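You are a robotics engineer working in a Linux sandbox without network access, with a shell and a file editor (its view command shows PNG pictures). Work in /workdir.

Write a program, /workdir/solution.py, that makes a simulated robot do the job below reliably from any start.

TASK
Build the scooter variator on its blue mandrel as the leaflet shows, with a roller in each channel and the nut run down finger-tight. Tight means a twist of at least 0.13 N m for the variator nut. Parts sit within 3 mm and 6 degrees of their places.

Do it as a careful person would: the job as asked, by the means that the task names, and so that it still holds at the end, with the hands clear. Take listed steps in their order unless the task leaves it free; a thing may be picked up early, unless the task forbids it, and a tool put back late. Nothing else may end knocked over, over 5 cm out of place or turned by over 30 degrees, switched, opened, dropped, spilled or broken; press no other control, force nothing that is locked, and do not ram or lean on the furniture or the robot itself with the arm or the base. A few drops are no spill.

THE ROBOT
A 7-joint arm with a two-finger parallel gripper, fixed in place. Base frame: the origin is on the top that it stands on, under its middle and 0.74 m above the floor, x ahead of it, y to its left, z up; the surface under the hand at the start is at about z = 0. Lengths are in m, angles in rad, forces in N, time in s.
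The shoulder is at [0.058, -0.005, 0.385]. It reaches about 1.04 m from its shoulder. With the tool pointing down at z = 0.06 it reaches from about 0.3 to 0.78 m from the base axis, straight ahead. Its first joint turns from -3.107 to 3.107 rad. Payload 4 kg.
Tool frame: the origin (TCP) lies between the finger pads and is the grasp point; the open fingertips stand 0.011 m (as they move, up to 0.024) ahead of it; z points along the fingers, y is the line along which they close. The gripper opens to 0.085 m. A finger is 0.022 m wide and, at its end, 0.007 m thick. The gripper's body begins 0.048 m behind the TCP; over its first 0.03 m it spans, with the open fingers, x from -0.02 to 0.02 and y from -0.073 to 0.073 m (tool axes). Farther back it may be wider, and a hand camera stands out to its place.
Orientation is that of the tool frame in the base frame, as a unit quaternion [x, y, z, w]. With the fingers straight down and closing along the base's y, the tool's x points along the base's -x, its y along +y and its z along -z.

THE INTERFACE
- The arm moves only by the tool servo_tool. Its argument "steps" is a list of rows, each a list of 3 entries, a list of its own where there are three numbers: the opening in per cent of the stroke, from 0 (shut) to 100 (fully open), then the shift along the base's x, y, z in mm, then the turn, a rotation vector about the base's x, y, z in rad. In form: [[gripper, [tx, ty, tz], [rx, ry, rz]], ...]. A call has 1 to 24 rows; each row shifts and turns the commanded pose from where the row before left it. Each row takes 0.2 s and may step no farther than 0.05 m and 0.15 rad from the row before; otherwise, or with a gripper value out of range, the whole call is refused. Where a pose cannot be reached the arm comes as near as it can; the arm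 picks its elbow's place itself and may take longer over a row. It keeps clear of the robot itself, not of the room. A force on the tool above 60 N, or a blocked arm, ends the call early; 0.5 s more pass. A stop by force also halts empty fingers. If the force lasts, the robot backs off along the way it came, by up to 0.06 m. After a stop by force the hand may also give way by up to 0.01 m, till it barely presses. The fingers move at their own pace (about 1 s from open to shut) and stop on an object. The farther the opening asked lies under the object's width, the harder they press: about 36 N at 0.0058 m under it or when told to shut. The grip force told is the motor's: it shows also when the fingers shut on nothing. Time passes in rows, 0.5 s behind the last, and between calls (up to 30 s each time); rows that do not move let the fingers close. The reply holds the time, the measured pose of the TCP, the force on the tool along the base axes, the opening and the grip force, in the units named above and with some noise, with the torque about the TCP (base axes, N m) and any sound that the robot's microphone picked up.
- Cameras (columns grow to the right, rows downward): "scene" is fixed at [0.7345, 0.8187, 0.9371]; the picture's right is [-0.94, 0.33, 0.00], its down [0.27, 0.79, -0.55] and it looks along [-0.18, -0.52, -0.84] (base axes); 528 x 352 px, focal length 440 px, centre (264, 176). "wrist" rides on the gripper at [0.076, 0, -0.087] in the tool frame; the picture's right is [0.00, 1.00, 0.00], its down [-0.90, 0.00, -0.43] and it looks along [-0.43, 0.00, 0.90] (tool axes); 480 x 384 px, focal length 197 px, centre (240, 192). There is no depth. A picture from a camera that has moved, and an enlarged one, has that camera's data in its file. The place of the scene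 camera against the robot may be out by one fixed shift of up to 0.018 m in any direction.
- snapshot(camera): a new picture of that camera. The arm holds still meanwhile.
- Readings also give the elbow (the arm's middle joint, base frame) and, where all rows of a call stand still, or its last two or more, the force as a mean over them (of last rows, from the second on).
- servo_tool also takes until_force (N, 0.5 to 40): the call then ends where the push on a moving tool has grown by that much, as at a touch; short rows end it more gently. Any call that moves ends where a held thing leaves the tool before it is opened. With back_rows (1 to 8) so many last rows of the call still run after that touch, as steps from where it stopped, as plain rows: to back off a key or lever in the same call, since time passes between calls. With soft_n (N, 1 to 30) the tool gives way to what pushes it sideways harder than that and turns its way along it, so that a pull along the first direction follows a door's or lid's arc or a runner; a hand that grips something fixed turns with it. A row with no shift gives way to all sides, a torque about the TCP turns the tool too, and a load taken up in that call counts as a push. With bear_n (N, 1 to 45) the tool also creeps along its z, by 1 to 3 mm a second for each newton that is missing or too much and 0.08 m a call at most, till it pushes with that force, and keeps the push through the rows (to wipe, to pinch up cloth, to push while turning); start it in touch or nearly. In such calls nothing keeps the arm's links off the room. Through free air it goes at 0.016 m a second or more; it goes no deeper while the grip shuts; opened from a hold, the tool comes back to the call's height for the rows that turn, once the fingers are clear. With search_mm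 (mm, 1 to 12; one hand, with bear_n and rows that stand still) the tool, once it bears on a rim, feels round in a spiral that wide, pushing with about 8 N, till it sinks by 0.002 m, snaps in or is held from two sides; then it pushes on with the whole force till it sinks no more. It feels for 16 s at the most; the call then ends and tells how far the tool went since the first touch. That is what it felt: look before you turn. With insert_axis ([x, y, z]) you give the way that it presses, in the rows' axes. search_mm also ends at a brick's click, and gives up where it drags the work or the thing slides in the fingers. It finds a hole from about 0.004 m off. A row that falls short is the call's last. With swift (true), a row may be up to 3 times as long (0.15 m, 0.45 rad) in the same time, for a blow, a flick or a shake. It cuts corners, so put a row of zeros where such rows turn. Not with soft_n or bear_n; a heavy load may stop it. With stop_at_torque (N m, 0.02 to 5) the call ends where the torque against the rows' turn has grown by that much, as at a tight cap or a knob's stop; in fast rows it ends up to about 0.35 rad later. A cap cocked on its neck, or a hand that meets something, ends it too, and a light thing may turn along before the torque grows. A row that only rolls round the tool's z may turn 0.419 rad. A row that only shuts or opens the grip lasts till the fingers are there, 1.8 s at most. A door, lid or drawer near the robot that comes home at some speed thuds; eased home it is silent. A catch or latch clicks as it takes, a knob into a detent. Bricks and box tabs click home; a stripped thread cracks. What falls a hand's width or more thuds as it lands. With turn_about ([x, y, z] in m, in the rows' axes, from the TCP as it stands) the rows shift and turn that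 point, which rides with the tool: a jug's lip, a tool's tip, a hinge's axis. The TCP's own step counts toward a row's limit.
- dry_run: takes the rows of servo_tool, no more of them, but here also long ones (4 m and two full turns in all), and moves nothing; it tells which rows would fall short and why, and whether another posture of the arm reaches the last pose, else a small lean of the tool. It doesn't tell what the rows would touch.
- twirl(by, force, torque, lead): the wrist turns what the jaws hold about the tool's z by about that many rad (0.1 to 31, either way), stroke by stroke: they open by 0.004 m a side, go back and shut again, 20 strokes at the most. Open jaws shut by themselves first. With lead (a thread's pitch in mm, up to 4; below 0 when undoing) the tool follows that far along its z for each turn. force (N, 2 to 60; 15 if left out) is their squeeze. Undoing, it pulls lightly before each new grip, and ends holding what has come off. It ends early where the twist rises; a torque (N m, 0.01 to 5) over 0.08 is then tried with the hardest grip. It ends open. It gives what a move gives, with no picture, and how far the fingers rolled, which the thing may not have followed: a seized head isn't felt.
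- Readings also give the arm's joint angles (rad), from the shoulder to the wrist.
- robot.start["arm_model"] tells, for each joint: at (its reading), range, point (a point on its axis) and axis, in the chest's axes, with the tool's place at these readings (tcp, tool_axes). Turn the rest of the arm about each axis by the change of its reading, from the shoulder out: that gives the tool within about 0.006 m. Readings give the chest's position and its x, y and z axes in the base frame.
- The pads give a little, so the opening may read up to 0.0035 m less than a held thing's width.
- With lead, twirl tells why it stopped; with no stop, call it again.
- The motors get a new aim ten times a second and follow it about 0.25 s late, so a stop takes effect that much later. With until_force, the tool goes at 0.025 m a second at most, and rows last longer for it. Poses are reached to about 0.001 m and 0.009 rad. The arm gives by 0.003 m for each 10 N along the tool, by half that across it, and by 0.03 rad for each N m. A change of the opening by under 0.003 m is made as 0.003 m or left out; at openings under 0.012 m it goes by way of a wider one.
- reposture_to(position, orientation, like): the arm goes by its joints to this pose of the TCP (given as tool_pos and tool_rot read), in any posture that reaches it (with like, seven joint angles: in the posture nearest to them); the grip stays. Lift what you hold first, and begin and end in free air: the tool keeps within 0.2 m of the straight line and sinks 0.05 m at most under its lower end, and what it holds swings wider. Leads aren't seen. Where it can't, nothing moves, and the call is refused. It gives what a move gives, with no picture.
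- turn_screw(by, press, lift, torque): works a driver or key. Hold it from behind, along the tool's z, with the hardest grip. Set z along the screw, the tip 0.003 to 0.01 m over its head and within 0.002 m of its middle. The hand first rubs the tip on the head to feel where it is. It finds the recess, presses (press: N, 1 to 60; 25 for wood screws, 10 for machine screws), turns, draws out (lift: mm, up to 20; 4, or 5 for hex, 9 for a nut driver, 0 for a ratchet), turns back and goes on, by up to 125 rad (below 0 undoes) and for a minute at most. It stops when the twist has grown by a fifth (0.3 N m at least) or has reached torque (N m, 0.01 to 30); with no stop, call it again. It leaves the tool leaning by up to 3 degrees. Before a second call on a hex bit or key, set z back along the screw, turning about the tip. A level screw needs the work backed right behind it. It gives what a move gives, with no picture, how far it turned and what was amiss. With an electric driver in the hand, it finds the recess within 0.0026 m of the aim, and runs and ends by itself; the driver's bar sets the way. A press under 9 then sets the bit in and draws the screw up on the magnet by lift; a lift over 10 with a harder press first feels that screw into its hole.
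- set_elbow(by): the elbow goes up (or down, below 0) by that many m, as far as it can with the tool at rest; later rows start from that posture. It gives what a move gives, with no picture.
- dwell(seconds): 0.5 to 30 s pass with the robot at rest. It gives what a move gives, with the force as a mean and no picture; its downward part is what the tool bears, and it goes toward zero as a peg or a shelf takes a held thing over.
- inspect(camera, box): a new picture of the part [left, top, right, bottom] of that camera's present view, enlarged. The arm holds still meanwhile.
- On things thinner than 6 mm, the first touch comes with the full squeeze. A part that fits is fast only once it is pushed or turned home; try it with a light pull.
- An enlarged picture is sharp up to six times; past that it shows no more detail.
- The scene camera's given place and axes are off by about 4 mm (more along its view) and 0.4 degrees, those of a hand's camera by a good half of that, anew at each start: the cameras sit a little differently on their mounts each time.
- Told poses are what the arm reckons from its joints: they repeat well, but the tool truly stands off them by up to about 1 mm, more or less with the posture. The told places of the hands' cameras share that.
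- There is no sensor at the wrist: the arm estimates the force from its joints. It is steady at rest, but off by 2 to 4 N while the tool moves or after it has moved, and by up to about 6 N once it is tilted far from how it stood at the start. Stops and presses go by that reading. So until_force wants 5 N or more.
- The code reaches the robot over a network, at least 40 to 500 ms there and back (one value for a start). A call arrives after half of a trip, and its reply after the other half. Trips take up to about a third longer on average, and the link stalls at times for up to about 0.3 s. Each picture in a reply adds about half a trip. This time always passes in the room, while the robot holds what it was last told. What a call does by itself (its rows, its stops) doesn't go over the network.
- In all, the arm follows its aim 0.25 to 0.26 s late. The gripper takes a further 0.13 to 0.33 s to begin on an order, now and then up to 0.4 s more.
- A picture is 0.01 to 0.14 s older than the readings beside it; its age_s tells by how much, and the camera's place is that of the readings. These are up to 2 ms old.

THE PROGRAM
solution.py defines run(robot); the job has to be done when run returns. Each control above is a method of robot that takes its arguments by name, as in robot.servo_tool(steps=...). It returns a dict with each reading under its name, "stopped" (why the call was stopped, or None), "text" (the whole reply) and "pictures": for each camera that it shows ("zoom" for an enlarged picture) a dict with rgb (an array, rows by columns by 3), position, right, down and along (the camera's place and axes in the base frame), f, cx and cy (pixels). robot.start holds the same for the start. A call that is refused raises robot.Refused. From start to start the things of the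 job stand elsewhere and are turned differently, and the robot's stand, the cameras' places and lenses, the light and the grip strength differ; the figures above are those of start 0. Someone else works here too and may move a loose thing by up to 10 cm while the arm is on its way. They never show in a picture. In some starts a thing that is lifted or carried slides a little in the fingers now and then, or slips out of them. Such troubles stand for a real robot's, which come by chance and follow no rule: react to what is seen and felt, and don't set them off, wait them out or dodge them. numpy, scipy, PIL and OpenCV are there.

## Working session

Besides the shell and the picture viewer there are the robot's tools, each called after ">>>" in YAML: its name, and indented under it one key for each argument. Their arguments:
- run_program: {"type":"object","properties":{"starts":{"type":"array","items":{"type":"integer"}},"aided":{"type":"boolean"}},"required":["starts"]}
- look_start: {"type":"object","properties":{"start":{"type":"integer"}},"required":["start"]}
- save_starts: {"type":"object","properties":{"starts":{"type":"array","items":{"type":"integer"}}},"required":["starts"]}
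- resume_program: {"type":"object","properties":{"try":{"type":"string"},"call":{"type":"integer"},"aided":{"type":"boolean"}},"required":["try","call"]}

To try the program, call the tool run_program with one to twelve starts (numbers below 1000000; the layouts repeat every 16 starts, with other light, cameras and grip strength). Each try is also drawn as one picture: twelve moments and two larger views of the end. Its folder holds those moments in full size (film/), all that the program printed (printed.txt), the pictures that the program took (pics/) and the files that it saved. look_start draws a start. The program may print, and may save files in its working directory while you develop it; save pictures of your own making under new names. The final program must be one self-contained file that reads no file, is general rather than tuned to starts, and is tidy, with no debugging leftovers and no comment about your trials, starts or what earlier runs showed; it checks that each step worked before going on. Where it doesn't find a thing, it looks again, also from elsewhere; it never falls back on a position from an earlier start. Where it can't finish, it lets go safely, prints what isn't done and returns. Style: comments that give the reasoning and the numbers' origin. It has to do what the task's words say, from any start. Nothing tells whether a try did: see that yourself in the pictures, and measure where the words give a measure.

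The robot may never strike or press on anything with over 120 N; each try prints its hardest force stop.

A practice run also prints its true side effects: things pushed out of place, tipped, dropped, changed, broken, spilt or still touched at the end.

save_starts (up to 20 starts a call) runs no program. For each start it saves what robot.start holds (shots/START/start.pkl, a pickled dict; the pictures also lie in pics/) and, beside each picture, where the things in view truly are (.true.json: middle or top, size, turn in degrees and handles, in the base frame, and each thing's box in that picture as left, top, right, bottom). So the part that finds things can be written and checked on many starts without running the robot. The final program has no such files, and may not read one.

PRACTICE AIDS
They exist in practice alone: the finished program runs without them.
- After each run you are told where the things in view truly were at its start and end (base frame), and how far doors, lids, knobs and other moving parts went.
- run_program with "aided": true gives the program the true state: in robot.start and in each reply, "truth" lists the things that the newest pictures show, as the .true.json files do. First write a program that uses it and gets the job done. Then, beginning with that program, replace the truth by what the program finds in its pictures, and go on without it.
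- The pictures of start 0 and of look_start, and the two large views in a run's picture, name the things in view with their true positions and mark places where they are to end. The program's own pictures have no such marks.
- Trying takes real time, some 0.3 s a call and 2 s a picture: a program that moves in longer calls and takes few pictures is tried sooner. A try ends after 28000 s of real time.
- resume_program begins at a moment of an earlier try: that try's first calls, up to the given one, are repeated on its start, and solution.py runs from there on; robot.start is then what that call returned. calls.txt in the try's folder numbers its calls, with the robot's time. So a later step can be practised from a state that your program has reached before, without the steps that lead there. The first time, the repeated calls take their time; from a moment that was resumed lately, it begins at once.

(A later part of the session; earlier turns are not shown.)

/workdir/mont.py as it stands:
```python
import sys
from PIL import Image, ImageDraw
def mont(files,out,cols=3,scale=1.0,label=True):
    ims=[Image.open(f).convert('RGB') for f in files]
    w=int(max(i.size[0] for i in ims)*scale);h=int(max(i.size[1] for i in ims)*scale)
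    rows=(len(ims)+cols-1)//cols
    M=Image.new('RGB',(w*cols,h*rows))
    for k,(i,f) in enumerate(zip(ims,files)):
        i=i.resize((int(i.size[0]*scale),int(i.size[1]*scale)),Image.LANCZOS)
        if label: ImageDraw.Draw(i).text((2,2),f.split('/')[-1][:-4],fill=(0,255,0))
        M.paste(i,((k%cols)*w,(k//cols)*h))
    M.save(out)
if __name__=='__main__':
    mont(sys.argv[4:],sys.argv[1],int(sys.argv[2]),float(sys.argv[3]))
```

```bash
cd /workdir && cat src/80_job.py
```

```text
# ---------------------------------------------------------------------------------------------
# The job
# ---------------------------------------------------------------------------------------------

# How high over the bench each part's underside sits when it is built in: the mandrel's shoulder
# and then the parts' lengths. The sliding face goes round the boss.
SEATS = {DOG: 0.0245, FINNED: 0.034, SHIM: 0.065, BOSS: 0.067, SLIDING: 0.067, RAMP: 0.098,
         COLLAR: 0.115, WASHER: 0.127, NUT: 0.1365}
NUT_TRAVEL = 0.007       # from the start of the thread, where the nut comes to rest, to the washer
# In the sliding face's frame: a roller at the inner end of its channel, and a guide on its post.
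ROLLER_SEAT = Pose([0.0277, 0.0075, 0.021], turn([np.pi / 2, 0, 0]))
GUIDE_SEAT = Pose([0.04715, 0, 0.0269])
ON_SHAFT = (0.0005, 0.0005, 0.0003, 0.002, 0.002, 0.05)      # spreads of a fit
THREAD_PITCH = 1.25      # mm; from the turns that it takes to the washer
NUT_TORQUE = 0.25        # N m; about twice the 0.13 that is asked for


class Job(Hand):

    def find_mandrel(self):
        """Looks for the blue plate, first where the scene camera is aimed."""
        scene = told_camera(self.arm.robot.start["pictures"]["scene"])
        azimuth = self.arm.polar(scene.p - scene.R[:, 2] * scene.p[2] / scene.R[2, 2])[1]
        for swing in (0, 0.4, -0.4, -0.8, 0.8, 0.2, -0.2, -1.2, 1.2):
            R = tool_axes(azimuth + swing, 12 * DEG)
            tool = Pose(self.arm.at_polar(0.46, azimuth + swing, 0.52) - R @ CAMERA_AT, R)
            if not self.within_reach(tool):
                continue
            with suppress(Setback):
                self.travel(tool)
            picture, cell = self.eye.wide(), 0.002
            self.bench.chroma = BENCH_CHROMA
            self.bench.learn_colour([picture], (0.2, 0.12, 0.08))
            origin = picture.camera.p[:2] - 250 * cell
            colour = picture.on_grid(picture.chroma - self.bench.chroma, origin, cell, 500, 0.009)
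            labels, count = ndimage.label(ndimage.binary_closing(Bench.hues(colour)["blue"], iterations=6))
            fits = []
            for label in range(1, count + 1):
                cells = np.argwhere(labels == label)[:, ::-1].astype(np.float32)
                if 0.005 < len(cells) * cell ** 2 < 0.014:         # the plate covers 0.011 m^2
                    guess = upright([*(origin + np.array(cv2.minAreaRect(cells)[0]) * cell), 0])
                    if picture.shows(drum(guess.p, 0.05, 0.03)).all():
                        fits += [refine([picture], MANDREL, pose, (0.01, 0.01, 0.01, 0.01, 0.01, 1))
                                 for pose in search(picture, MANDREL, spun(MANDREL, guess), 0.015)]
            fit = best_fit(fits)
            dbg('mandrel', picture, fit, (), len(fits))  # dbg
            if fit and fit.share > SURE:
                return upright(fit.pose.p * [1, 1, 0], fit.pose.yaw)
        raise GiveUp("the mandrel wasn't found")

    def map_bench(self, pictures):
        self.bench.sightings = []
        for picture in pictures:
            picture.camera = picture.told @ self.eye.mount
            self.bench.sight(picture, self.bodies())
        self.bench.chart(pictures, self.bodies())

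    def calibrate_camera(self):
        """Looks at the mandrel with the hand turned every way, from near and far."""
        azimuth, pictures, fits = self.arm.polar(self.mandrel.p)[1], [], []
        aim = self.mandrel.p + MANDREL.middle
        for swing, tilt, distance in ((0, 25, 0.27), (70, 25, 0.35), (140, 0, 0.28), (100, 0, 0.22),
                                      (0, 0, 0.35), (0, -15, 0.22), (-100, 0, 0.22), (-140, 0, 0.28),
                                      (-70, 25, 0.35), (0, 10, 0.23)):
            R = tool_axes(azimuth + swing * DEG, tilt * DEG)
            tool = Pose(aim - R @ (CAMERA_AT + distance * self.eye.told.R[:, 2]), R)
            if self.crowding(tool, STROKE, self.obstacles()) > 0 or not self.within_reach(tool):
                continue
            with suppress(Setback):
                self.travel(tool)
            picture = self.eye.close(aim, 0.085)
            fit = best_fit([refine([picture], MANDREL, pose, (0.01, 0.01, 0.01, 0.01, 0.01, 0.1))
                            for pose in search(picture, MANDREL, [self.mandrel], 0.02)])
            dbg('calib', picture, fit, (), '')  # dbg
            if fit and fit.share > SURE:
                pictures.append(picture)
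                fits.append(fit)
        if len(fits) < 4:
            raise GiveUp("the mandrel can't be made out")
        self.eye.mount, self.mandrel = calibrate(pictures, fits)
        log('mount', self.eye.mount.p / MM, Rotation.from_matrix(self.eye.mount.R).as_rotvec() / MM, 'mandrel', self.mandrel.p / MM, self.mandrel.yaw / DEG, len(fits))  # dbg

    def get_bearings(self):
        self.mandrel = self.find_mandrel()
        pictures = self.sweep(self.arm.polar(self.mandrel.p)[1], 55 * DEG)
        self.bench.learn_colour(pictures, (0.08, 0.08))
        self.map_bench(pictures)
        self.calibrate_camera()
        self.map_bench(pictures)
        dbg_map(self)  # dbg

    def identify(self, sighting):
        """The fit of the small part that was sighted, or None."""
        kinds = sorted((ROLLER, GUIDE, BOSS, COLLAR, NUT), key=partial(misfit, features=sighting.features))
        return next((found[0] for part in kinds if misfit(part, sighting.features) < 16
                     and (found := self.examine(part, sighting, 0.0))), None)

    def move_aside(self, fit):
        """Returns whether the part could be taken and set down where there is room."""
        grip = self.choose_grip(fit, lambda grip: 0.0)
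        if grip:
            self.take(fit, grip)
            self.put_aside()
        return bool(grip)

    def make_room(self):
        """The stack will overhang the plate: small parts that it would box in are moved first."""
        stack = [(part, upright(self.mandrel.p + SEATS[part] * UP)) for part in (FINNED, SLIDING, RAMP)]
        for sighting in self.bench.near(self.mandrel.p, STACK + 0.045):
            with suppress(Setback):
                if fit := self.identify(sighting):
                    self.built = stack
                    later = self.choose_grip(fit, lambda grip: 0.0)
                    self.built = []
                    log('ROOM', fit.part.name, flat_distance(fit.middle, self.mandrel.p) / MM, later and later.turn_over)  # dbg
                    if not later or later.turn_over == 0:
                        self.move_aside(fit)
            self.recover()

    def free(self, fit):
        """Moves the nearest small neighbour of a part that the fingers can't get at."""
        left_at, self.left_at = self.left_at, None
        for sighting in self.bench.near(fit.middle, fit.part.radius + 0.07):
            with suppress(Setback):
                if flat_distance(sighting.p, fit.middle) < fit.part.radius + 0.004:
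                    sighting.setbacks += 2       # its own; a twin with more room comes first
                elif (neighbour := self.identify(sighting)) and self.move_aside(neighbour):
                    break
            self.recover()
        self.left_at = left_at

    def follow_turn(self, pictures):
        """The sliding face and the ramp plate turn freely on the shaft: measures how they stand."""
        centre = self.mandrel.p
        for part in filter(self.pose_of, (RAMP, SLIDING)):
            others = [(other, pose) for other, pose in self.fixed() if other is not part]
            covered = others + ([(self.held.part, self.arm.tool @ self.held.pose)] if self.held else [])
            yaws, spread = self.pose_of(part).yaw + np.arange(-6, 6.1, 1.5) * DEG, ON_SHAFT
            if part is RAMP and self.pose_of(GUIDE):     # guides cover its notches and tie it on
                yaws, spread = [self.pose_of(SLIDING).yaw], (*ON_SHAFT[:5], 0.002)
            at = [*centre[:2], self.mandrel.p[2] + SEATS[part]]
            fit = best_fit([refine(pictures, part, upright(at, yaw), spread, covered, (4, 3, 2))
                            for yaw in yaws])
            dbg('turn', pictures[-1], fit, covered, wrap(fit.pose.yaw - self.pose_of(part).yaw) / DEG, (fit.pose.p - self.mandrel.p) / MM)  # dbg
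            if fit.share > SURE:
                centre = fit.pose.p
                self.built = [*others[1:], (part, upright(centre, fit.pose.yaw))]

    def leaflet_yaw(self):
        """The leaflet's view from above has one post over the middle of the plate's far side."""
        across = self.mandrel.R[:, 1]
        return bearing(across * np.sign(across @ (self.mandrel.p - self.arm.shoulder)))

    def seats(self, part):
        """The poses in which the part may be built in next."""
        if part in (ROLLER, GUIDE):
            angles = range(30, 360, 60) if part is ROLLER else range(0, 360, 120)
            seats = [self.pose_of(SLIDING) @ upright([0, 0, 0], angle * DEG)
                     @ (ROLLER_SEAT if part is ROLLER else GUIDE_SEAT) for angle in angles]
            return [seat for seat in seats if all(flat_distance(seat.p, pose.p) > 0.015
                                                  for other, pose in self.built if other is part)]
        if part is SLIDING:
            yaws = self.leaflet_yaw() + np.arange(3) * 120 * DEG
        elif part is RAMP:
            yaws = self.pose_of(SLIDING).yaw + np.arange(3) * 120 * DEG
        else:
            yaws = self.mandrel.yaw + np.arange(11, 360, 30) * DEG
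        # Washer and nut have only 1 mm of play, about the arm's own error. So the shaft's place is
        # taken from the ramp plate, as last seen from where the hand is now.
        axis = (self.pose_of(RAMP) or self.mandrel).p
        return [upright([*axis[:2], self.mandrel.p[2] + SEATS[part]], yaw) for yaw in yaws]

    def placings(self, part, held, width):
        """For a part held so: (cost, its seat, the tool's pose to let go in), best first."""
        options = []
        for seat in self.seats(part):
            if part is ROLLER:
                # The fingers are too wide for the channel: they stop 1.5 mm over its ribs and as
                # far from the hub, and the roller drops in.
                outward, tools = seat.R[:, 0], []
                tips = seat.apply(part.middle) + 0.0028 * outward + 0.0025 * UP
                for swing in (0, np.pi):
                    tool = fingertips_at(tips, seat.yaw + swing, 0.0, width)
                    off = (tips - (tool @ held).apply(part.middle)) * [1, 1, 0]
                    tools.append(tool.shifted(off - min(off @ outward, 0.001) * outward))
            else:
                tools = [seat @ held.inverse()]
            for tool in tools:
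                points, fall = self.mandrel.local(tool.apply(hand_points(width))), 0.0
                points = points[np.hypot(points[:, 0], points[:, 1]) < 0.02]
                # The palm must not come down on the shaft; the part slides the rest of the way.
                while len(points) and MANDREL.distance(points + fall * UP).min() < 0.0012:
                    fall += 0.002
                tool = tool.shifted((fall + 0.002 * (fall > 0)) * UP)
                cost = self.crowding(tool, width + 0.005, []) + self.awkwardness(tool) + 10 * fall
                if part in (ROLLER, GUIDE) and fall or self.arm.posture(tool.shifted(0.1 * UP)) is None:
                    cost = np.inf
                options.append((cost, seat, tool))
        return sorted(options, key=lambda option: option[0])

    def fetch(self, part):
        """Ends holding the part so that it can be built in."""
        for _ in range(5):
            fit, picture = self.find(part)
            pose, rails = righted(part, fit.pose), self.rails_under(fit, picture)

            def further(grip):
                held = grip.tool.inverse() @ pose
                if part is NUT and abs(tool_angles(grip.tool.R)[1]) > 1 * DEG:
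                    return np.inf        # it is run down by turning about the tool's own axis
                if part in self.rests and not rails:
                    return np.inf        # held by its very edge, it would swing on the shaft
                # In the fingers, a guide shows its place better from the slot's side.
                blind = part is GUIDE and held.R[0, 0] < 0
                return self.placings(part, held, grip.width)[0][0] + 0.6 * blind

            grip = self.choose_grip(fit, further, rails)
            if not grip:
                self.free(fit)
                raise Setback("there is no room for the fingers")
            self.take(fit, grip)
            if grip.turn_over is None:
                return
            self.put_aside()
        raise Setback("it doesn't come to lie right")

    def rails_under(self, fit, picture):
        """Shim and washer lie on two rails, which the fingers have to stay beside."""
        if fit.part not in (SHIM, WASHER) or abs(fit.pose.p[2] - REST_HEIGHT) > 0.002:
            return []
        cover = [(fit.part, fit.pose)]
        guesses = spun(REST, upright(fit.pose.p * [1, 1, 0]))
        rest = best_fit([refine([picture], REST, pose, ON_BENCH, cover)
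                         for pose in search(picture, REST, guesses, 0.003, cover)])
        dbg('rest', picture, rest, cover, rest.pose.yaw / DEG)  # dbg
        self.rests[fit.part] = fit.pose.p, [(REST, rest.pose)]
        return [(REST, rest.pose)]

    def put_in(self):
        """Lowers the held part into its place. Returns that place."""
        part = self.held.part
        _, seat, tool = min(self.placings(part, self.held.pose, self.grip.width), key=lambda option: (
            option[0] + 5 * flat_distance(option[1].p, self.arm.aim.p)))
        entry = seat.p[2] + 0.015 if part in (ROLLER, GUIDE) else self.mandrel.p[2] + MANDREL.height

        def at_height(tool, z):
            return tool.shifted(UP * (z - (tool @ self.held.pose).p[2]))

        self.travel(at_height(tool, entry + 0.012))
        for attempt in range(5):
            picture, here = self.look_in_hand(), self.arm.aim
            if self.pose_of(SLIDING):
                self.follow_turn([picture, self.eye.close(self.mandrel.p + 0.1 * UP, 0.06)])
            _, seat, tool = min(
                self.placings(part, self.held.pose, self.grip.width), key=lambda option: (
                    np.linalg.norm(option[2].R - here.R) + 100 * flat_distance(option[2].p, here.p)))
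            # From the third try on the aim goes round by the arm's own error, about 1 mm.
            tool = tool.shifted(0.001 * heading(attempt * 2.5) * (attempt > 1))
            force = TOUCH if part is NUT else min(10 + 3 * attempt, 20) + 5 * (part is GUIDE)
            self.go(at_height(tool, entry + 0.005))
            if (part is GUIDE and not self.pose_of(GUIDE)
                    and self.lower(at_height(tool, entry - 0.0055), force) < 0.0015):
                # Once on its post, the first guide turns the sliding face to match the notch.
                lag = wrap(self.pose_of(RAMP).yaw - self.pose_of(SLIDING).yaw, RAMP.period)
                tool = tool.turned(lag * UP, self.mandrel.p)
                self.go(at_height(tool, entry - 0.0065))
            # What can be led all the way is pressed on its seat; the arm gives 2 mm at 7 N.
            press = 0.002 * ((tool @ self.held.pose).p[2] < seat.p[2] + 1e-4)
            left = self.lower(tool.shifted(-press * UP), force) - press
            log('  reached', ((self.arm.tool @ self.held.pose).p[2] - seat.p[2]) / MM, 'over seat; left', left / MM)  # dbg
            if left < 0.002 + 0.002 * (part is NUT):
                if part is GUIDE:
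                    self.turn_back(tool)
                return seat
            self.go(at_height(self.arm.aim, entry + 0.012), step=0.01)
        raise Setback("it won't go into its place")

    def turn_back(self, tool):
        """Each touch turns the sliding face a little. The seated guide leads it back."""
        post = bearing((tool @ self.held.pose).p - self.pose_of(SLIDING).p)
        drift = wrap(post - self.leaflet_yaw(), SLIDING.period)
        log('  drift', drift / DEG)  # dbg
        if abs(drift) > 1.2 * DEG:       # a millimetre at the post; less is lost in the play
            self.go(tool.turned(-drift * UP, self.mandrel.p))

    def back_off(self):
        """Straight up till the fingertips are over the shaft."""
        self.rise(MANDREL.height + 0.045, step=0.015)

    def check(self, part, seat):
        """Looks for the part in its seat, from aslant, where height shows, and if need be from a
        second side. A roller or guide may be in any free seat. Returns its pose if it is there."""
        middle, small = seat.apply(part.middle), part in (ROLLER, GUIDE)
        side = seat.yaw + np.pi - self.arm.polar(middle)[1] if small else 0.0
        spread = (0.001, 0.001, 0.002, 0.05, 0.05, 0.05) if small else (0.0005, 0.0005, 0.003, 0.01, 0.01, 0.1)
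        for swing in (0, 1.2, -1.2):
            try:
                self.view(middle, (20 if part is ROLLER else 35) * DEG, 0.24, side + swing)
            except Setback:
                continue
            picture, fits = self.eye.close(middle, part.radius + 0.02), []
            if small:
                self.follow_turn([picture, self.eye.close(self.mandrel.p + 0.1 * UP, 0.06)])
            for place in self.seats(part) if small else [seat]:
                lifts = [0] if part is ROLLER else np.arange(-3, 21, 1.5)
                guesses = [place.shifted(UP * lift * MM) for lift in lifts]
                if not small:
                    guesses = [turned for guess in guesses for turned in spun(part, guess)]
                fits += [(refine([picture], part, guess, spread, self.fixed()), place)
                         for guess in search(picture, part, guesses, 0.001, self.fixed())]
            if fits: dbg('check', picture, max(fits, key=lambda pair: pair[0].worth)[0], self.fixed(), np.array([self.bench.hue_share(picture, f, self.fixed()) for f, _ in fits][:3]))  # dbg
            # An empty channel has edges much like a roller's, and a hub like the shim's, but not
            # their hue. The thin shim fills about a third of its outline with it.
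            fits = [(fit, place) for fit, place in fits if fit.share > SURE
                    and self.bench.hue_share(picture, fit, self.fixed()) > 0.15]
            if fits:
                fit, place = max(fits, key=lambda pair: pair[0].worth)
                log('  off', (fit.middle - place.apply(part.middle)) / MM, fit.pose.yaw / DEG)  # dbg
                if np.linalg.norm(fit.middle - place.apply(part.middle)) < 0.003:
                    return upright(place.p, fit.pose.yaw) if part in (SLIDING, RAMP) else place
        return None

    def recover(self):
        """Sets down what is still held, or else frees the fingers, and goes up."""
        for _ in range(3):
            with suppress(Setback):
                if self.held and self.holding():
                    self.back_off()
                    self.put_aside()
                elif self.held:
                    # The first place to look for what has slipped out is right below.
                    self.left_at = self.arm.tool.p * [1, 1, 0]
                    if flat_distance(self.left_at, self.mandrel.p) > 0.07:
                        self.bench.add(Sighting(self.left_at, np.array(LOOKS[self.held.part][:4]), 1e-3))
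                    self.held = None
                if not self.arm.opening:
                    self.arm.set_width(max(self.arm.width + 0.006, 0.02))
                self.back_off()
                return self.arm.set_width(STROKE)
        raise GiveUp("the arm can't get clear")

    def build_in(self, part):
        self.left_at = None
        for attempt in range(10):
            log('==', part.name, attempt, 't', self.arm.reading['time'])  # dbg
            try:
                self.fetch(part)
                seat = self.put_in()
                self.let_go()
                self.left_at = seat.p
            except Setback as setback:
                print(f"{part.name}: {setback}")
                log('SETBACK', setback, 'at', self.arm.tool.p / MM)  # dbg
                # What slips out over the mandrel may well have fallen into its place.
                here, seat = self.arm.tool.p, None
                if self.held and not self.holding() and flat_distance(here, self.mandrel.p) < BY_STACK:
                    seat = min(self.seats(part), key=lambda seat: flat_distance(seat.p, here))
            self.recover()
            place = seat and self.check(part, seat)
            if place:
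                return self.built.append((part, place))
        raise GiveUp(f"the {part.name} couldn't be built in")

    def run_nut_down(self):
        """Turns the nut till the twist has risen to the torque in two goes in a row, and makes
        sure that this was on the washer."""
        start = self.built.pop()[1]
        home, left = start.shifted(-NUT_TRAVEL * UP), NUT_TRAVEL
        width = GRIP_WIDTHS[NUT] * MM + 0.008
        for _ in range(3):
            with suppress(Setback):
                self.arm.set_width(width)
                tight, yaw = 0, self.arm.polar(home.p)[1]
                tips = home.p + FINGER_FLOORS[NUT][0] * MM * UP
                self.travel(fingertips_at(tips + 0.03 * UP, yaw, 0.0, width))
                for _ in range(8):
                    yaw = tool_angles(self.arm.aim.R)[0]
                    if self.lower(fingertips_at(tips + left * UP, yaw, 0.0, width)) > 0.002:
                        raise Setback("the fingers met something")
                    reply = self.arm.call("twirl", by=15.0, force=15.0, torque=NUT_TORQUE, lead=THREAD_PITCH)
                    log('twirl', reply['time'], np.array(reply['tool_pos']) / MM, reply['fingers rolled'], reply['stopped'])  # dbg
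                    left = max(left - reply["fingers rolled"] / (2 * np.pi) * THREAD_PITCH * MM, 0)
                    tight = tight + 1 if "torque asked" in (reply["stopped"] or "") else 0
                    if tight == 2:
                        break
            self.recover()
            if tight == 2 and self.check(NUT, home):
                return self.built.append((NUT, home))
        raise GiveUp("the nut doesn't go down tight")

    def stand_clear(self):
        """Ends with empty fingers, high over the bench."""
        with suppress(Setback, GiveUp):
            if self.mandrel:
                self.recover()
            self.rise(TRAVEL_HEIGHTS[1])


ORDER = [DOG, FINNED, SHIM, BOSS, SLIDING, *[ROLLER] * 6, RAMP, *[GUIDE] * 3, COLLAR, WASHER, NUT]


def run(robot):
    job, steps = Job(robot), [f"fit the {part.name}" for part in ORDER] + ["run the nut down"]
    try:
        job.get_bearings()
        job.make_room()
        for part in ORDER:
            job.build_in(part)
            steps.pop(0)
        job.run_nut_down()
        print("The variator is built and its nut is tight.")
    except GiveUp as reason:
        print(f"Not finished, as {reason}. Still to do: {', '.join(steps)}.")
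    job.stand_clear()
```

```bash
cd /workdir && cat dev/hooks.py dev/drop.py dev/case.py dev/sub.py; cat cases.json | head -40; ls dev
```

```text
# ---- development hooks ----
import time as _time
_N = [0]
def _fmt(x):
    if isinstance(x, np.ndarray): return '[' + ' '.join('%.1f' % v if abs(v) >= 1 or v == 0 else '%.2f' % v for v in x.ravel()) + ']'
    if isinstance(x, (float, np.floating)): return '%.3g' % x if abs(x) < 100 else '%.0f' % x
    return str(x)
def log(*a):
    with open('log.txt', 'a') as f: f.write(' '.join(_fmt(x) for x in a) + '\n')
def dbg(tag, pic, fit, others, *extra):
    import pickle
    _N[0] += 1
    name = 'd%03d_%s_%s' % (_N[0], tag, fit.part.name.split()[0] if fit else 'none')
    im = pic.rgb.astype(np.uint8).copy()
    if fit:
        P, T = visible_edges(pic, fit.part, fit.pose, others)
        if len(P):
            px, n = edge_normals(pic, fit.pose, P, T); o, su = match_edges(pic, px, n, 3)
            for u, a, b in zip(px, o, su):
                cv2.circle(im, (int(round(u[0])), int(round(u[1]))), 1, (0, 255, 0) if b > 0.5 and abs(a) < 1.6 else (255, 0, 255), -1)
    cv2.imwrite(name + '.jpg', im[..., ::-1])
    pickle.dump(dict(jpg=cv2.imencode('.png', pic.rgb.astype(np.uint8))[1], told=(pic.told.p, pic.told.R), camera=(pic.camera.p, pic.camera.R), tool=(pic.tool.p, pic.tool.R), f=pic.f, centre=pic.centre, width=pic.width,
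                     fit=fit and (fit.part.name, fit.pose.p, fit.pose.R), others=[(p.name, w.p, w.R) for p, w in others]), open(name + '.pkl', 'wb'))
    log(' ', name, *((fit.share, 'at', fit.middle / MM) if fit else ()), *extra)
def dbg_map(job):
    B = job.bench
    im = cv2.applyColorMap((np.sqrt(B.heights / WALL) * 255).astype(np.uint8), cv2.COLORMAP_JET)
    im = cv2.resize(im, None, fx=2, fy=2, interpolation=cv2.INTER_NEAREST)
    for x in B.sightings: cv2.circle(im, tuple(np.round((x.p[:2] - B.ORIGIN) / B.CELL * 2).astype(int).tolist()), int(x.kind.radius / B.CELL * 2), (255, 255, 255), 1)
    cv2.imwrite('map.png', im[::-1][60:760, 250:880])
    log('sightings', [(s.kind.name.split()[0], int(s.p[0] / MM), int(s.p[1] / MM)) for s in B.sightings])
import pickle as _pk, zlib as _zl, io as _io
_CALLS = [0]
_call0 = Arm.call
def _call(self, control, **a):
    _CALLS[0] += 1
    return _call0(self, control, **a)
Arm.call = _call
_PARTS = {p.name: p for p in LOOKS}
def _plain(p): return (p.p, p.R)
_build0 = Job.build_in
def _build(self, part):
    B = self.bench
    st = dict(calls=_CALLS[0], n=_N[0], opening=self.arm.opening, mandrel=_plain(self.mandrel), built=[(p.name, _plain(w)) for p, w in self.built],
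              mount=_plain(self.eye.mount), told=_plain(self.eye.told), raw={k: self.eye.raw[k] for k in ('f', 'cx', 'cy')}, chroma=B.chroma,
              gaps=[g.astype(np.float16) for g in B.gaps], sightings=[s.__dict__ for s in B.sightings])
    open('state_%02d.bin' % len(self.built), 'wb').write(_zl.compress(_pk.dumps(st)))
    log('STATE', len(self.built), 'call', _CALLS[0])
    return _build0(self, part)
Job.build_in = _build
def _resume(start):
    """Goes on from the case in /workdir/cases.json whose time matches."""
    import json
    cases = json.load(open('/workdir/cases.json'))
    case = min(cases, key=lambda c: abs(c['time'] - start['time']))
    st = _pk.loads(_zl.decompress(open(case['state'], 'rb').read()))
    first = _pk.load(open('/workdir/shots/%d/start.pkl' % (case['start'] % 16), 'rb'))
    for key in ('arm_model', 'chest position'): start.setdefault(key, first[key])
    log('RESUME', case)
    def eye_init(self, arm):
        self.arm, self.raw, self.told, self.mount = arm, dict(st['raw'], rgb=np.zeros((384, 480, 3))), Pose(*st['told']), Pose(*st['mount'])
    Eye.__init__ = eye_init
    def bearings(self):
        _CALLS[0] = case['call']; _N[0] = 500
        self.arm.opening, self.mandrel = min(100.0, 100 * self.arm.width / STROKE), Pose(*st['mandrel'])
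        self.built = [(_PARTS[n], Pose(*w)) for n, w in st['built']]
        B = self.bench; B.chroma = st['chroma']; B.gaps = [g.astype(np.float32) for g in st['gaps']]
        B.heights = Bench.LEVELS[np.minimum((B.gaps[0] <= 0).sum(0), len(Bench.LEVELS) - 1)]
        for d in st['sightings']:
            s = Sighting(0, 0, 0); s.__dict__.update(d); B.sightings.append(s)
        self.resumed = case
    Job.get_bearings = bearings
    Job.make_room = lambda self: None
    del ORDER[:len(st['built'])]
    if case.get('parts'):
        del ORDER[case['parts']:]
        Job.run_nut_down = lambda self: None
    if case.get('left_at'):
        fetch0 = Job.fetch
        def fetch(self, part):
            if 'left_at' in case:
                self.left_at = np.array(case.pop('left_at')) * [1, 1, 0]
                if flat_distance(self.left_at, self.mandrel.p) > 0.07:
                    self.bench.add(Sighting(self.left_at, np.array(LOOKS[part][:4]), 1e-3))
            return fetch0(self, part)
        Job.fetch = fetch
_run0 = run
def run(robot):
    if robot.start['time'] > 1: _resume(robot.start)
    return _run0(robot)


# ---- drop injection (development only): opens the jaws at a random point of a carry ----
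import random as _random
_RND = _random.Random()
_DROP = dict(left=None, chance={'roller': 0.15, 'slide guide': 0.2}, default=0.25, count=0, most=4, span=(0.0, 0.5))
_take0 = Hand.take
def _take(self, fit, grip):
    if not _DROP.get('seeded'):
        _RND.seed(int(self.mandrel.p[0] * 1e7)); _DROP['seeded'] = True
    _DROP['left'] = None
    _take0(self, fit, grip)
    key = fit.part.name
    if _DROP['count'] < _DROP['most'] and _DROP.get('last') != (key, len(self.built)) and _RND.random() < _DROP['chance'].get(key, _DROP['default']):
        way = flat_distance(fit.middle, self.mandrel.p) + (0.04 if fit.part in (ROLLER, GUIDE) else 0.11)
        _DROP['left'] = _RND.uniform(0, way); _DROP['last'] = (key, len(self.built))
Hand.take = _take
_move0, _swing0 = Arm.move, Arm.swing
def _lose(arm):
    _DROP['left'] = None; _DROP['count'] += 1
    log('INJECT drop at', arm.tool.p / MM)
    arm.set_width(arm.width + 0.003); arm.set_width(0.0)
def _between(a, b, k):
    return Pose(a.p + (b.p - a.p) * k, turn(Rotation.from_matrix(b.R @ a.R.T).as_rotvec() * k) @ a.R)
def _move(self, *goals, **o):
    if _DROP['left'] is not None and self.opening == 0 and len(goals) == 1 and 'until_force' not in o:
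        d = np.linalg.norm(goals[0].p - self.aim.p)
        if _DROP['left'] < d:
            k = _DROP['left'] / d; _DROP['left'] = None
            _move0(self, _between(self.aim, goals[0], k), **o); _lose(self)
            return 'the held thing left'
        _DROP['left'] -= d
    return _move0(self, *goals, **o)
def _swing(self, tool):
    if _DROP['left'] is not None and self.opening == 0:
        d = np.linalg.norm(tool.p - self.aim.p)
        if _DROP['left'] < d:
            way = self.way_to(self.posture(tool)); k = int(_DROP['left'] / d * len(way)); _DROP['left'] = None
            if k: _move0(self, *way[:k], step=0.045)
            _lose(self)
            return 'the held thing left'
        _DROP['left'] -= d
    return _swing0(self, tool)
Arm.move, Arm.swing = _move, _swing
"python case.py RUN 'log pattern' [parts] -> adds a resume case at the moment of that '== part n t T' line"
import sys,re,json,os
run,pat=sys.argv[1:3]; d='/workdir/runs/'+run
L=open(d+'/log.txt').read().split('\n'); i=next(k for k,l in enumerate(L) if re.search(pat,l))
T=float(L[i].split()[-1]); idx=int([l for l in L[:i+1] if l.startswith('STATE')][-1].split()[1])
calls=[(int(l.split()[0]),float(l.split()[1])) for l in open(d+'/calls.txt') if l[0].isdigit()]
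n,t=[c for c in calls if c[1]<=T+0.51][-1]
slip=[l for l in L[:i] if l.startswith('SETBACK it slipped') or l.startswith('STATE')][-1]
case=dict(run=run,start=int(run.split('start')[1]),call=n,time=t,state='%s/state_%02d.bin'%(d,idx),parts=int(sys.argv[3]) if len(sys.argv)>3 else 0)
if slip.startswith('SET'): case['left_at']=[float(x)/1000 for x in slip.split('[')[1][:-1].split()]
C=json.load(open('/workdir/cases.json')) if os.path.exists('/workdir/cases.json') else []
json.dump([c for c in C if abs(c['time']-t)>0.05]+[case],open('/workdir/cases.json','w')); print(run,'call',n,'t',t)
def sub(p,*pairs):
    p='/workdir/src/'+p; s=open(p).read()
    for a,b in pairs:
        assert a in s,(p,a); s=s.replace(a,b)
    open(p,'w').write(s)
def between(p,a,b,new):
    p='/workdir/src/'+p; s=open(p).read(); i=s.index(a); j=s.index(b,i) if b else len(s)
    open(p,'w').write(s[:i]+new+s[j:])
[{"run": "021_start102", "start": 102, "call": 220, "time": 335.6, "state": "/workdir/runs/021_start102/state_02.bin", "parts": 1, "left_at": [0.492, 0.1445, 0.23]}, {"run": "021_start100", "start": 100, "call": 766, "time": 1557.8, "state": "/workdir/runs/021_start100/state_16.bin", "parts": 1, "left_at": [0.2289, 0.4785, 0.2308]}, {"run": "021_start101", "start": 101, "call": 241, "time": 417.9, "state": "/workdir/runs/021_start101/state_02.bin", "parts": 1, "left_at": [0.6351, 0.21580000000000002, 0.2294]}, {"run": "021_start98", "start": 98, "call": 225, "time": 315.1, "state": "/workdir/runs/021_start98/state_02.bin", "parts": 1, "left_at": [0.2352, 0.4794, 0.2299]}, {"run": "021_start96", "start": 96, "call": 317, "time": 557.5, "state": "/workdir/runs/021_start96/state_05.bin", "parts": 1, "left_at": [0.6544, 0.2356, 0.2299]}]D.pkl
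base.py
cal0.pkl
cal2.pkl
cal3.pkl
cal4.pkl
cal5.pkl
cal6.pkl
cal7.pkl
cal8.pkl
case.py
col.py
dimfit.py
drop.py
drops.py
e1.py
e2.py
e3.py
e4.py
e5.py
e6.py
e7.py
ed.py
hooks.py
m1.py
m2.py
m3.py
meas.py
off.py
plan.py
plan2.py
slips.py
sub.py
t1.py
t_ba.py
t_bench.py
t_c.py
t_cal.py
t_chk.py
t_miss.py
t_miss2.py
t_nut.py
t_nut2.py
t_post.py
t_rol.py
t_seg.py
t_spot.py
t_x.py
t_y.py
t_yaw.py
```

```bash
cd /workdir && for s in 112 113 114 115 119 121; do echo "#### $s"; cat runs/032_start$s/printed.txt | tail -8; grep -v '^  go' runs/032_start$s/log.txt | wc -l; done
```

```text
#### 112
starter dog: it slipped out
Not finished, as no starter dog was found. Still to do: fit the starter dog, fit the finned drive face, fit the copper shim, fit the drive boss, fit the sliding face, fit the roller, fit the roller, fit the roller, fit the roller, fit the roller, fit the roller, fit the ramp plate, fit the slide guide, fit the slide guide, fit the slide guide, fit the spacer collar, fit the washer, fit the nut, run the nut down.
32
#### 113
starter dog: it slipped out
Not finished, as no starter dog was found. Still to do: fit the starter dog, fit the finned drive face, fit the copper shim, fit the drive boss, fit the sliding face, fit the roller, fit the roller, fit the roller, fit the roller, fit the roller, fit the roller, fit the ramp plate, fit the slide guide, fit the slide guide, fit the slide guide, fit the spacer collar, fit the washer, fit the nut, run the nut down.
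37
#### 114
finned drive face: it isn't where it was
finned drive face: it isn't where it was
finned drive face: it isn't where it was
finned drive face: it isn't where it was
finned drive face: it isn't where it was
finned drive face: it isn't where it was
finned drive face: it isn't where it was
Not finished, as the finned drive face couldn't be built in. Still to do: fit the finned drive face, fit the copper shim, fit the drive boss, fit the sliding face, fit the roller, fit the roller, fit the roller, fit the roller, fit the roller, fit the roller, fit the ramp plate, fit the slide guide, fit the slide guide, fit the slide guide, fit the spacer collar, fit the washer, fit the nut, run the nut down.
134
#### 115
slide guide: it doesn't come to lie right
slide guide: it doesn't come to lie right
slide guide: it doesn't come to lie right
slide guide: it doesn't come to lie right
slide guide: it doesn't come to lie right
slide guide: it doesn't come to lie right
slide guide: it doesn't come to lie right
Not finished, as the slide guide couldn't be built in. Still to do: fit the slide guide, fit the slide guide, fit the slide guide, fit the spacer collar, fit the washer, fit the nut, run the nut down.
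553
#### 119
starter dog: it isn't where it was
starter dog: it slipped out
finned drive face: it slipped out
roller: it slipped out
roller: it slipped out
Not finished, as no roller was found. Still to do: fit the roller, fit the ramp plate, fit the slide guide, fit the slide guide, fit the slide guide, fit the spacer collar, fit the washer, fit the nut, run the nut down.
274
#### 121
copper shim: there is no room for the fingers
copper shim: there is no room for the fingers
copper shim: there is no room for the fingers
copper shim: there is no room for the fingers
copper shim: there is no room for the fingers
copper shim: there is no room for the fingers
copper shim: there is no room for the fingers
Not finished, as the copper shim couldn't be built in. Still to do: fit the copper shim, fit the drive boss, fit the sliding face, fit the roller, fit the roller, fit the roller, fit the roller, fit the roller, fit the roller, fit the ramp plate, fit the slide guide, fit the slide guide, fit the slide guide, fit the spacer collar, fit the washer, fit the nut, run the nut down.
171
```

```bash
cd /workdir && for s in 112 114; do echo "#### $s"; grep -v '^  go' runs/032_start$s/log.txt | cut -c1-220 | sed -n '12,60p'; done
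```

```text
#### 112
sightings [('spacer', 482, -86), ('slide', -70, -354), ('roller', 512, -121), ('nut', 496, 16), ('drive', 176, -462), ('drive', 297, -340), ('ramp', 510, 56), ('drive', 144, -179), ('slide', 421, 366), ('slide', 380, 269
  d011_find_slide 0.842 at [681.8 139.0 7.8] 0.33 []
  grip cost 2.61 yaw/tilt 52.8 35 open 0.024 turn None r 0.633
ROOM slide guide 91.2 None
STATE 0 call 88
== starter dog 0 t 103
  d012_find_starter 0.911 at [548.5 429.8 5.6] 0.622 []
  grip cost 0.541 yaw/tilt 5.27 0 open 0.0574 turn None r 0.651
  d013_hover_starter 0.894 at [548.8 429.8 6.3] [0.33 0.08 0.69]
  lower  miss [-0.22 -0.24 -0.34] [-0.9, -1.8, 1.1]
  closed 44 for 45.4 34.9
INJECT drop at [624.4 236.9 182.2]
SETBACK it slipped out at [624.4 236.7 181.7]
  d014_check_starter 0.125 at [631.2 215.2 28.5] [0.70 0.70 0.70]
  d015_check_starter 0.0969 at [632.5 217.6 36.0] [0.71 0.76 0.70]
  d016_check_starter 0.13 at [633.1 214.8 27.3] [0.76 0.78 0.78]
== starter dog 1 t 174
  REFUSED [1.4 -0.10 -0.06 1.9 -0.00 1.4 -0.63] [1.5 0.16 0.0 1.7 0.13 1.2 -0.69]
  REFUSED [1.4 -0.10 -0.09 1.9 -0.01 1.4 0.66] [1.5 0.16 0.0 1.7 -0.13 1.2 0.69]
  REFUSED [1.3 -0.10 -0.11 1.9 -0.01 1.4 -0.62] [1.9 0.16 0.0 1.7 0.13 1.2 -0.69]
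  REFUSED [1.2 0.27 -0.92 1.6 0.38 1.2 -0.93] [1.5 0.16 0.0 1.7 0.13 1.2 -0.69]
#### 114
  d010_calib_mandrel 0.892 at [296.8 549.1 71.2] 
mount [-2.2 -0.22 -1.9] [-0.44 -0.03 3.5] mandrel [295.1 550.3 -0.86] 90.1 9
sightings [('slide', 200, -349), ('slide', 377, 296), ('slide', 418, 281), ('nut', 480, 264), ('roller', 168, 255), ('roller', 314, 276), ('finned', 259, 40), ('drive', 451, -251), ('drive', 449, -79), ('ramp', 298, 411)
  d011_find_slide 0.881 at [215.7 499.7 7.5] 0.332 []
  grip cost 0.461 yaw/tilt -71.9 15 open 0.03 turn None r 0.523
ROOM slide guide 94.1 None
  d012_find_roller 0.821 at [374.5 494.3 10.0] 0.448 []
  grip cost 0.459 yaw/tilt 59.9 15 open 0.027 turn None r 0.583
ROOM roller 97.2 None
  d013_find_roller 0.845 at [370.0 623.2 10.2] 0.437 []
  grip cost 0.237 yaw/tilt -11 -5 open 0.027 turn None r 0.698
ROOM roller 105 None
STATE 0 call 104
== starter dog 0 t 126
  d014_find_starter 0.913 at [115.5 531.6 5.2] 0.636 []
  grip cost 0.541 yaw/tilt 9.71 0 open 0.0574 turn None r 0.535
  d015_hover_starter 0.904 at [115.0 532.2 5.5] [-0.45 0.60 0.22]
  lower  miss [-0.10 -0.18 -0.18] [0.2, 0.8, 1.4]
  closed 44.2 for 45.4 23.8
  d016_hand_starter 0.861 at [294.5 550.3 163.5] [-0.21 0.36 0.27] [0.21 0.30 0.40] 
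  lower  miss [0.07 -0.23 -0.65] [3.4, -1.8, 1.4]
  reached 55.3 over seat; left -0.654
  d017_check_starter 0.89 at [294.4 550.0 30.6] [0.87 0.88 0.87]
  off [-0.65 -0.36 1.9] -18.8
STATE 1 call 138
== finned drive face 0 t 179
  d018_find_finned 0.99 at [89.6 732.9 15.0] 0.904 [('sliding face', 0.36)]
  grip cost 0.228 yaw/tilt 2.6 5 open 0.0422 turn None r 0.731
  d019_hover_finned 0.989 at [89.5 732.5 15.2] [-0.08 -0.34 0.19]
  lower  miss [0.16 -0.05 -0.38] [1.5, 0.4, 1.4]
  closed 28.8 for 30.2 23.9
INJECT drop at [205.6 626.9 145.3]
SETBACK it slipped out at [205.6 627.4 145.7]
  d020_check_finned 0.0646 at [294.3 549.3 51.6] [0.24 0.24 0.24]
  d021_check_finned 0.145 at [295.4 549.4 63.1] [0.23 0.23 0.23]
  d022_check_finned 0.147 at [293.7 550.5 66.2] [0.22 0.22 0.22]
== finned drive face 1 t 262
  d023_locate_finned 0.387 at [312.2 526.3 67.6] False None
  d024_locate_finned 0.387 at [312.2 526.3 67.6] False None
  d025_find_finned 0.188 at [195.5 614.6 33.5] -0.317 [('sliding face', 0.14)]
  d026_find_finned 0.657 at [226.7 711.2 28.4] 0.35 [('sliding face', 0.33)]
  d027_find_finned 0.796 at [427.3 774.4 13.4] 0.619 [('sliding face', 0.95)]
  d028_find_finned 0.465 at [259.3 37.2 21.7] 0.113 [('sliding face', 0.21)]
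  REFUSED [1.7 -0.10 -0.07 1.9 -0.01 1.4 0.65] [2.0 0.16 0.0 1.7 -0.13 1.2 0.69]
  REFUSED [1.5 0.42 -0.02 1.4 -0.29 1.0 0.78] [1.8 0.42 0.0 1.4 -0.30 1.0 0.78]
  d029_locate_finned 0.257 at [303.3 607.0 143.0] False None
  d030_locate_finned 0.257 at [303.3 607.0 143.0] False None
  d031_find_finned 0.169 at [199.6 634.1 27.1] -0.345 [('sliding face', 0.1)]
  d032_find_finned 0.31 at [228.8 715.5 15.7] -0.0958 [('sliding face', 0.31)]
```

```bash
cd /workdir && grep -v '^  go' runs/032_start114/log.txt | cut -c1-160 | sed -n '60,90p'; ls runs/032_start114/*.jpg | sed -n '24,44p' | xargs -n1 basename | tr '\n' ' '; python mont.py /tmp/m.png 3 1 runs/032_start114/d026*.jpg runs/032_start114/d032*.jpg runs/032_start114/d025*.jpg runs/032_start114/d03[6789]*.jpg
```

```text
  d032_find_finned 0.31 at [228.8 715.5 15.7] -0.0958 [('sliding face', 0.31)]
  d033_find_finned 0.658 at [426.2 771.5 26.7] 0.353 [('sliding face', 0.93)]
  d034_find_finned 0.421 at [263.1 40.6 22.4] 0.0572 [('sliding face', 0.2)]
  REFUSED [1.6 -0.10 -0.07 1.9 -0.00 1.4 -0.63] [2.3 0.16 0.0 1.7 0.13 1.2 -0.69]
  REFUSED [0.88 0.17 -1.3 1.7 0.25 1.3 -0.86] [1.9 0.16 0.0 1.7 0.13 1.2 -0.69]
  REFUSED [1.4 0.42 -0.02 1.4 0.31 1.0 -0.79] [1.8 0.42 0.0 1.4 0.30 1.0 -0.78]
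  d035_locate_finned 0.269 at [358.2 531.9 36.3] False None
  d036_locate_finned 0.269 at [358.2 531.9 36.3] False None
  d037_find_finned 0.651 at [229.5 715.9 27.5] 0.318 [('sliding face', 0.33)]
  grip cost 0.238 yaw/tilt -12.6 3.87 open 0.0422 turn None r 0.734
  d038_hover_finned 0.553 at [228.9 716.0 29.3] [-0.58 0.07 1.8]
SETBACK it isn't where it was at [230.4 713.5 103.6]
== finned drive face 2 t 700
  d039_locate_finned 0.399 at [307.8 524.4 54.7] False None
  d040_locate_finned 0.399 at [307.8 524.4 54.7] False None
  d041_find_finned 0.309 at [229.2 715.5 15.7] -0.0973 [('sliding face', 0.32)]
  d042_find_finned 0.661 at [426.0 771.7 26.7] 0.357 [('sliding face', 0.93)]
  d043_find_finned 0.465 at [261.9 38.8 20.3] 0.113 [('sliding face', 0.21)]
  REFUSED [1.7 -0.10 -0.07 1.9 -0.00 1.4 0.64] [2.0 0.16 0.0 1.7 -0.13 1.2 0.69]
  REFUSED [1.4 0.42 -0.03 1.4 -0.29 1.0 0.78] [1.8 0.42 0.0 1.4 -0.30 1.0 0.78]
  d044_locate_finned 0.343 at [303.6 606.6 143.5] False None
  d045_locate_finned 0.343 at [303.6 606.6 143.5] False None
  d046_find_finned 0.668 at [229.4 716.0 27.2] 0.336 [('sliding face', 0.31)]
  grip cost 0.237 yaw/tilt -31.8 2.52 open 0.0422 turn None r 0.734
  d047_hover_finned 0.537 at [229.0 715.7 29.4] [-0.33 -0.29 2.2]
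SETBACK it isn't where it was at [229.3 714.6 103.1]
== finned drive face 3 t 926
  d048_locate_finned 0.369 at [305.7 547.3 15.5] False None
  d049_locate_finned 0.369 at [305.7 547.3 15.5] False None
  d050_find_finned 0.637 at [228.8 715.5 28.4] 0.317 [('sliding face', 0.32)]
  grip cost 0.251 yaw/tilt 12.9 5.1 open 0.0422 turn None r 0.733
d024_locate_finned.jpg d025_find_finned.jpg d026_find_finned.jpg d027_find_finned.jpg d028_find_finned.jpg d029_locate_finned.jpg d030_locate_finned.jpg d031_find_finned.jpg d032_find_finned.jpg d033_find_finned.jpg d034_find_finned.jpg d035_locate_finned.jpg d036_locate_finned.jpg d037_find_finned.jpg d038_hover_finned.jpg d039_locate_finned.jpg d040_locate_finned.jpg d041_find_finned.jpg d042_find_finned.jpg d043_find_finned.jpg d044_locate_finned.jpg 
```

View /tmp/m.png

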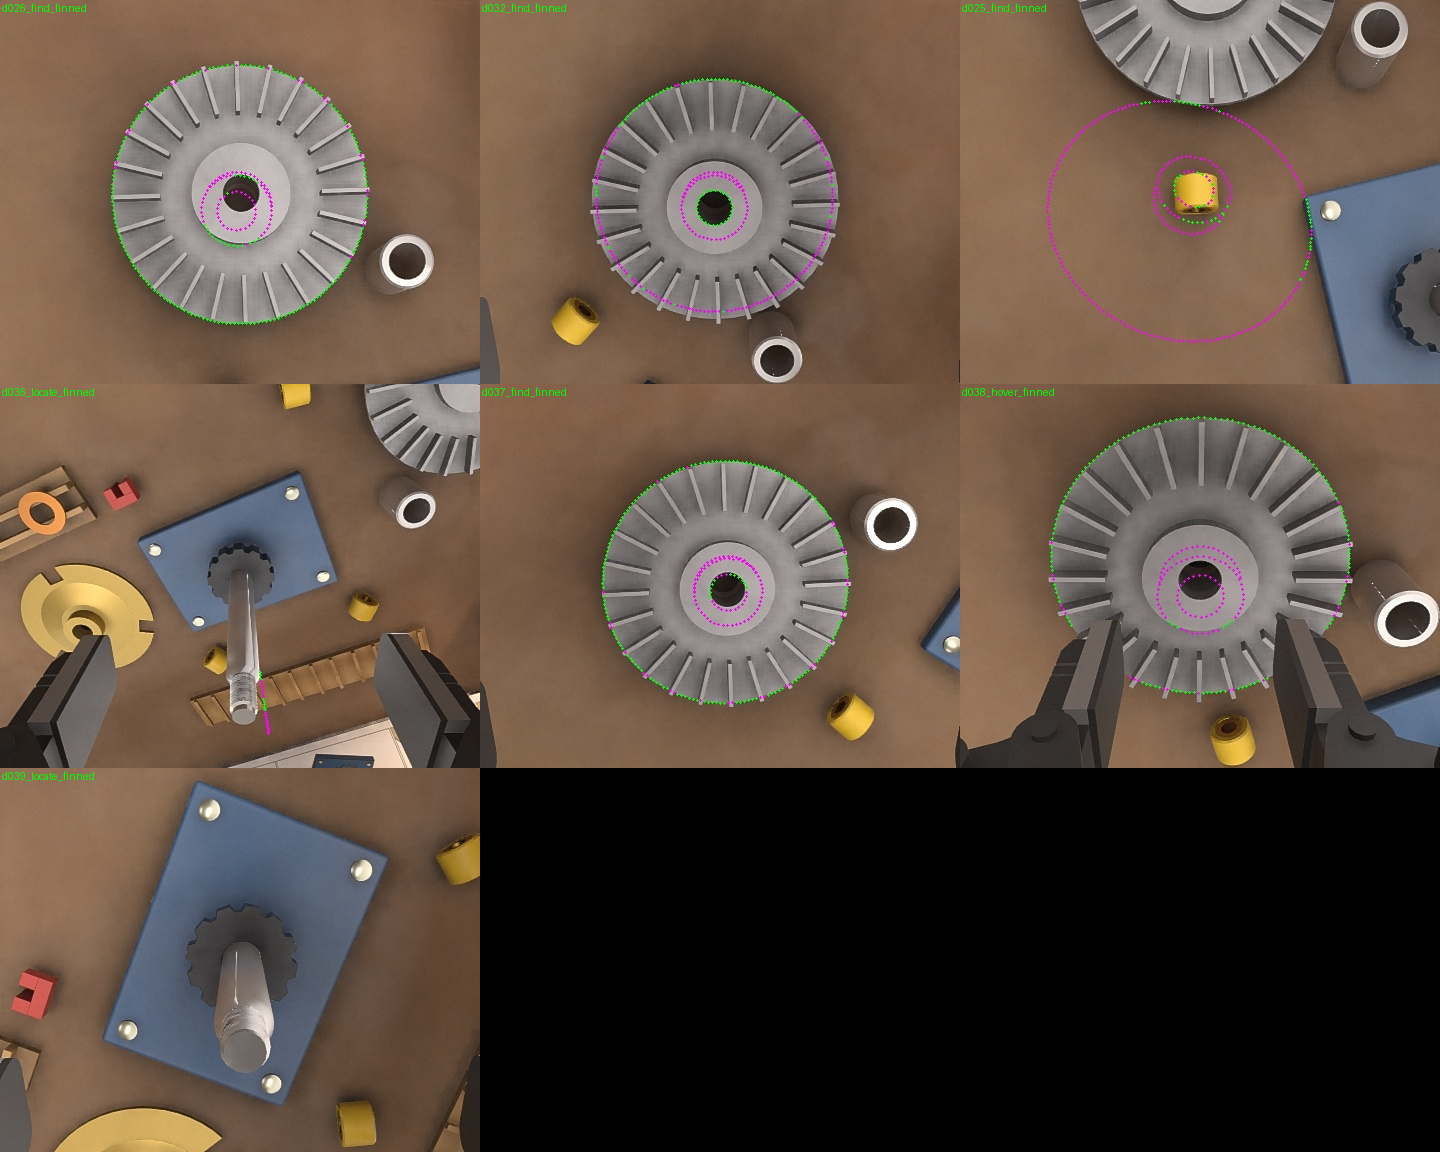

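```bash
cd /workdir; ls runs/032_start112/film | head -20; ls runs/032_start112/pics | tail -3; python mont.py /tmp/m.png 3 1 runs/032_start112/d014*.jpg runs/032_start112/d015*.jpg runs/032_start112/d016*.jpg $(ls runs/032_start113/d*check*.jpg | head -3)
```

```text
00_0s.png
01_27s.png
02_46s.png
03_74s.png
04_102s.png
05_133s.png
06_159s.png
07_208s.png
08_263s.png
09_326s.png
10_381s.png
11_454s.png
461_zoom.png
464_zoom.json
464_zoom.png
```

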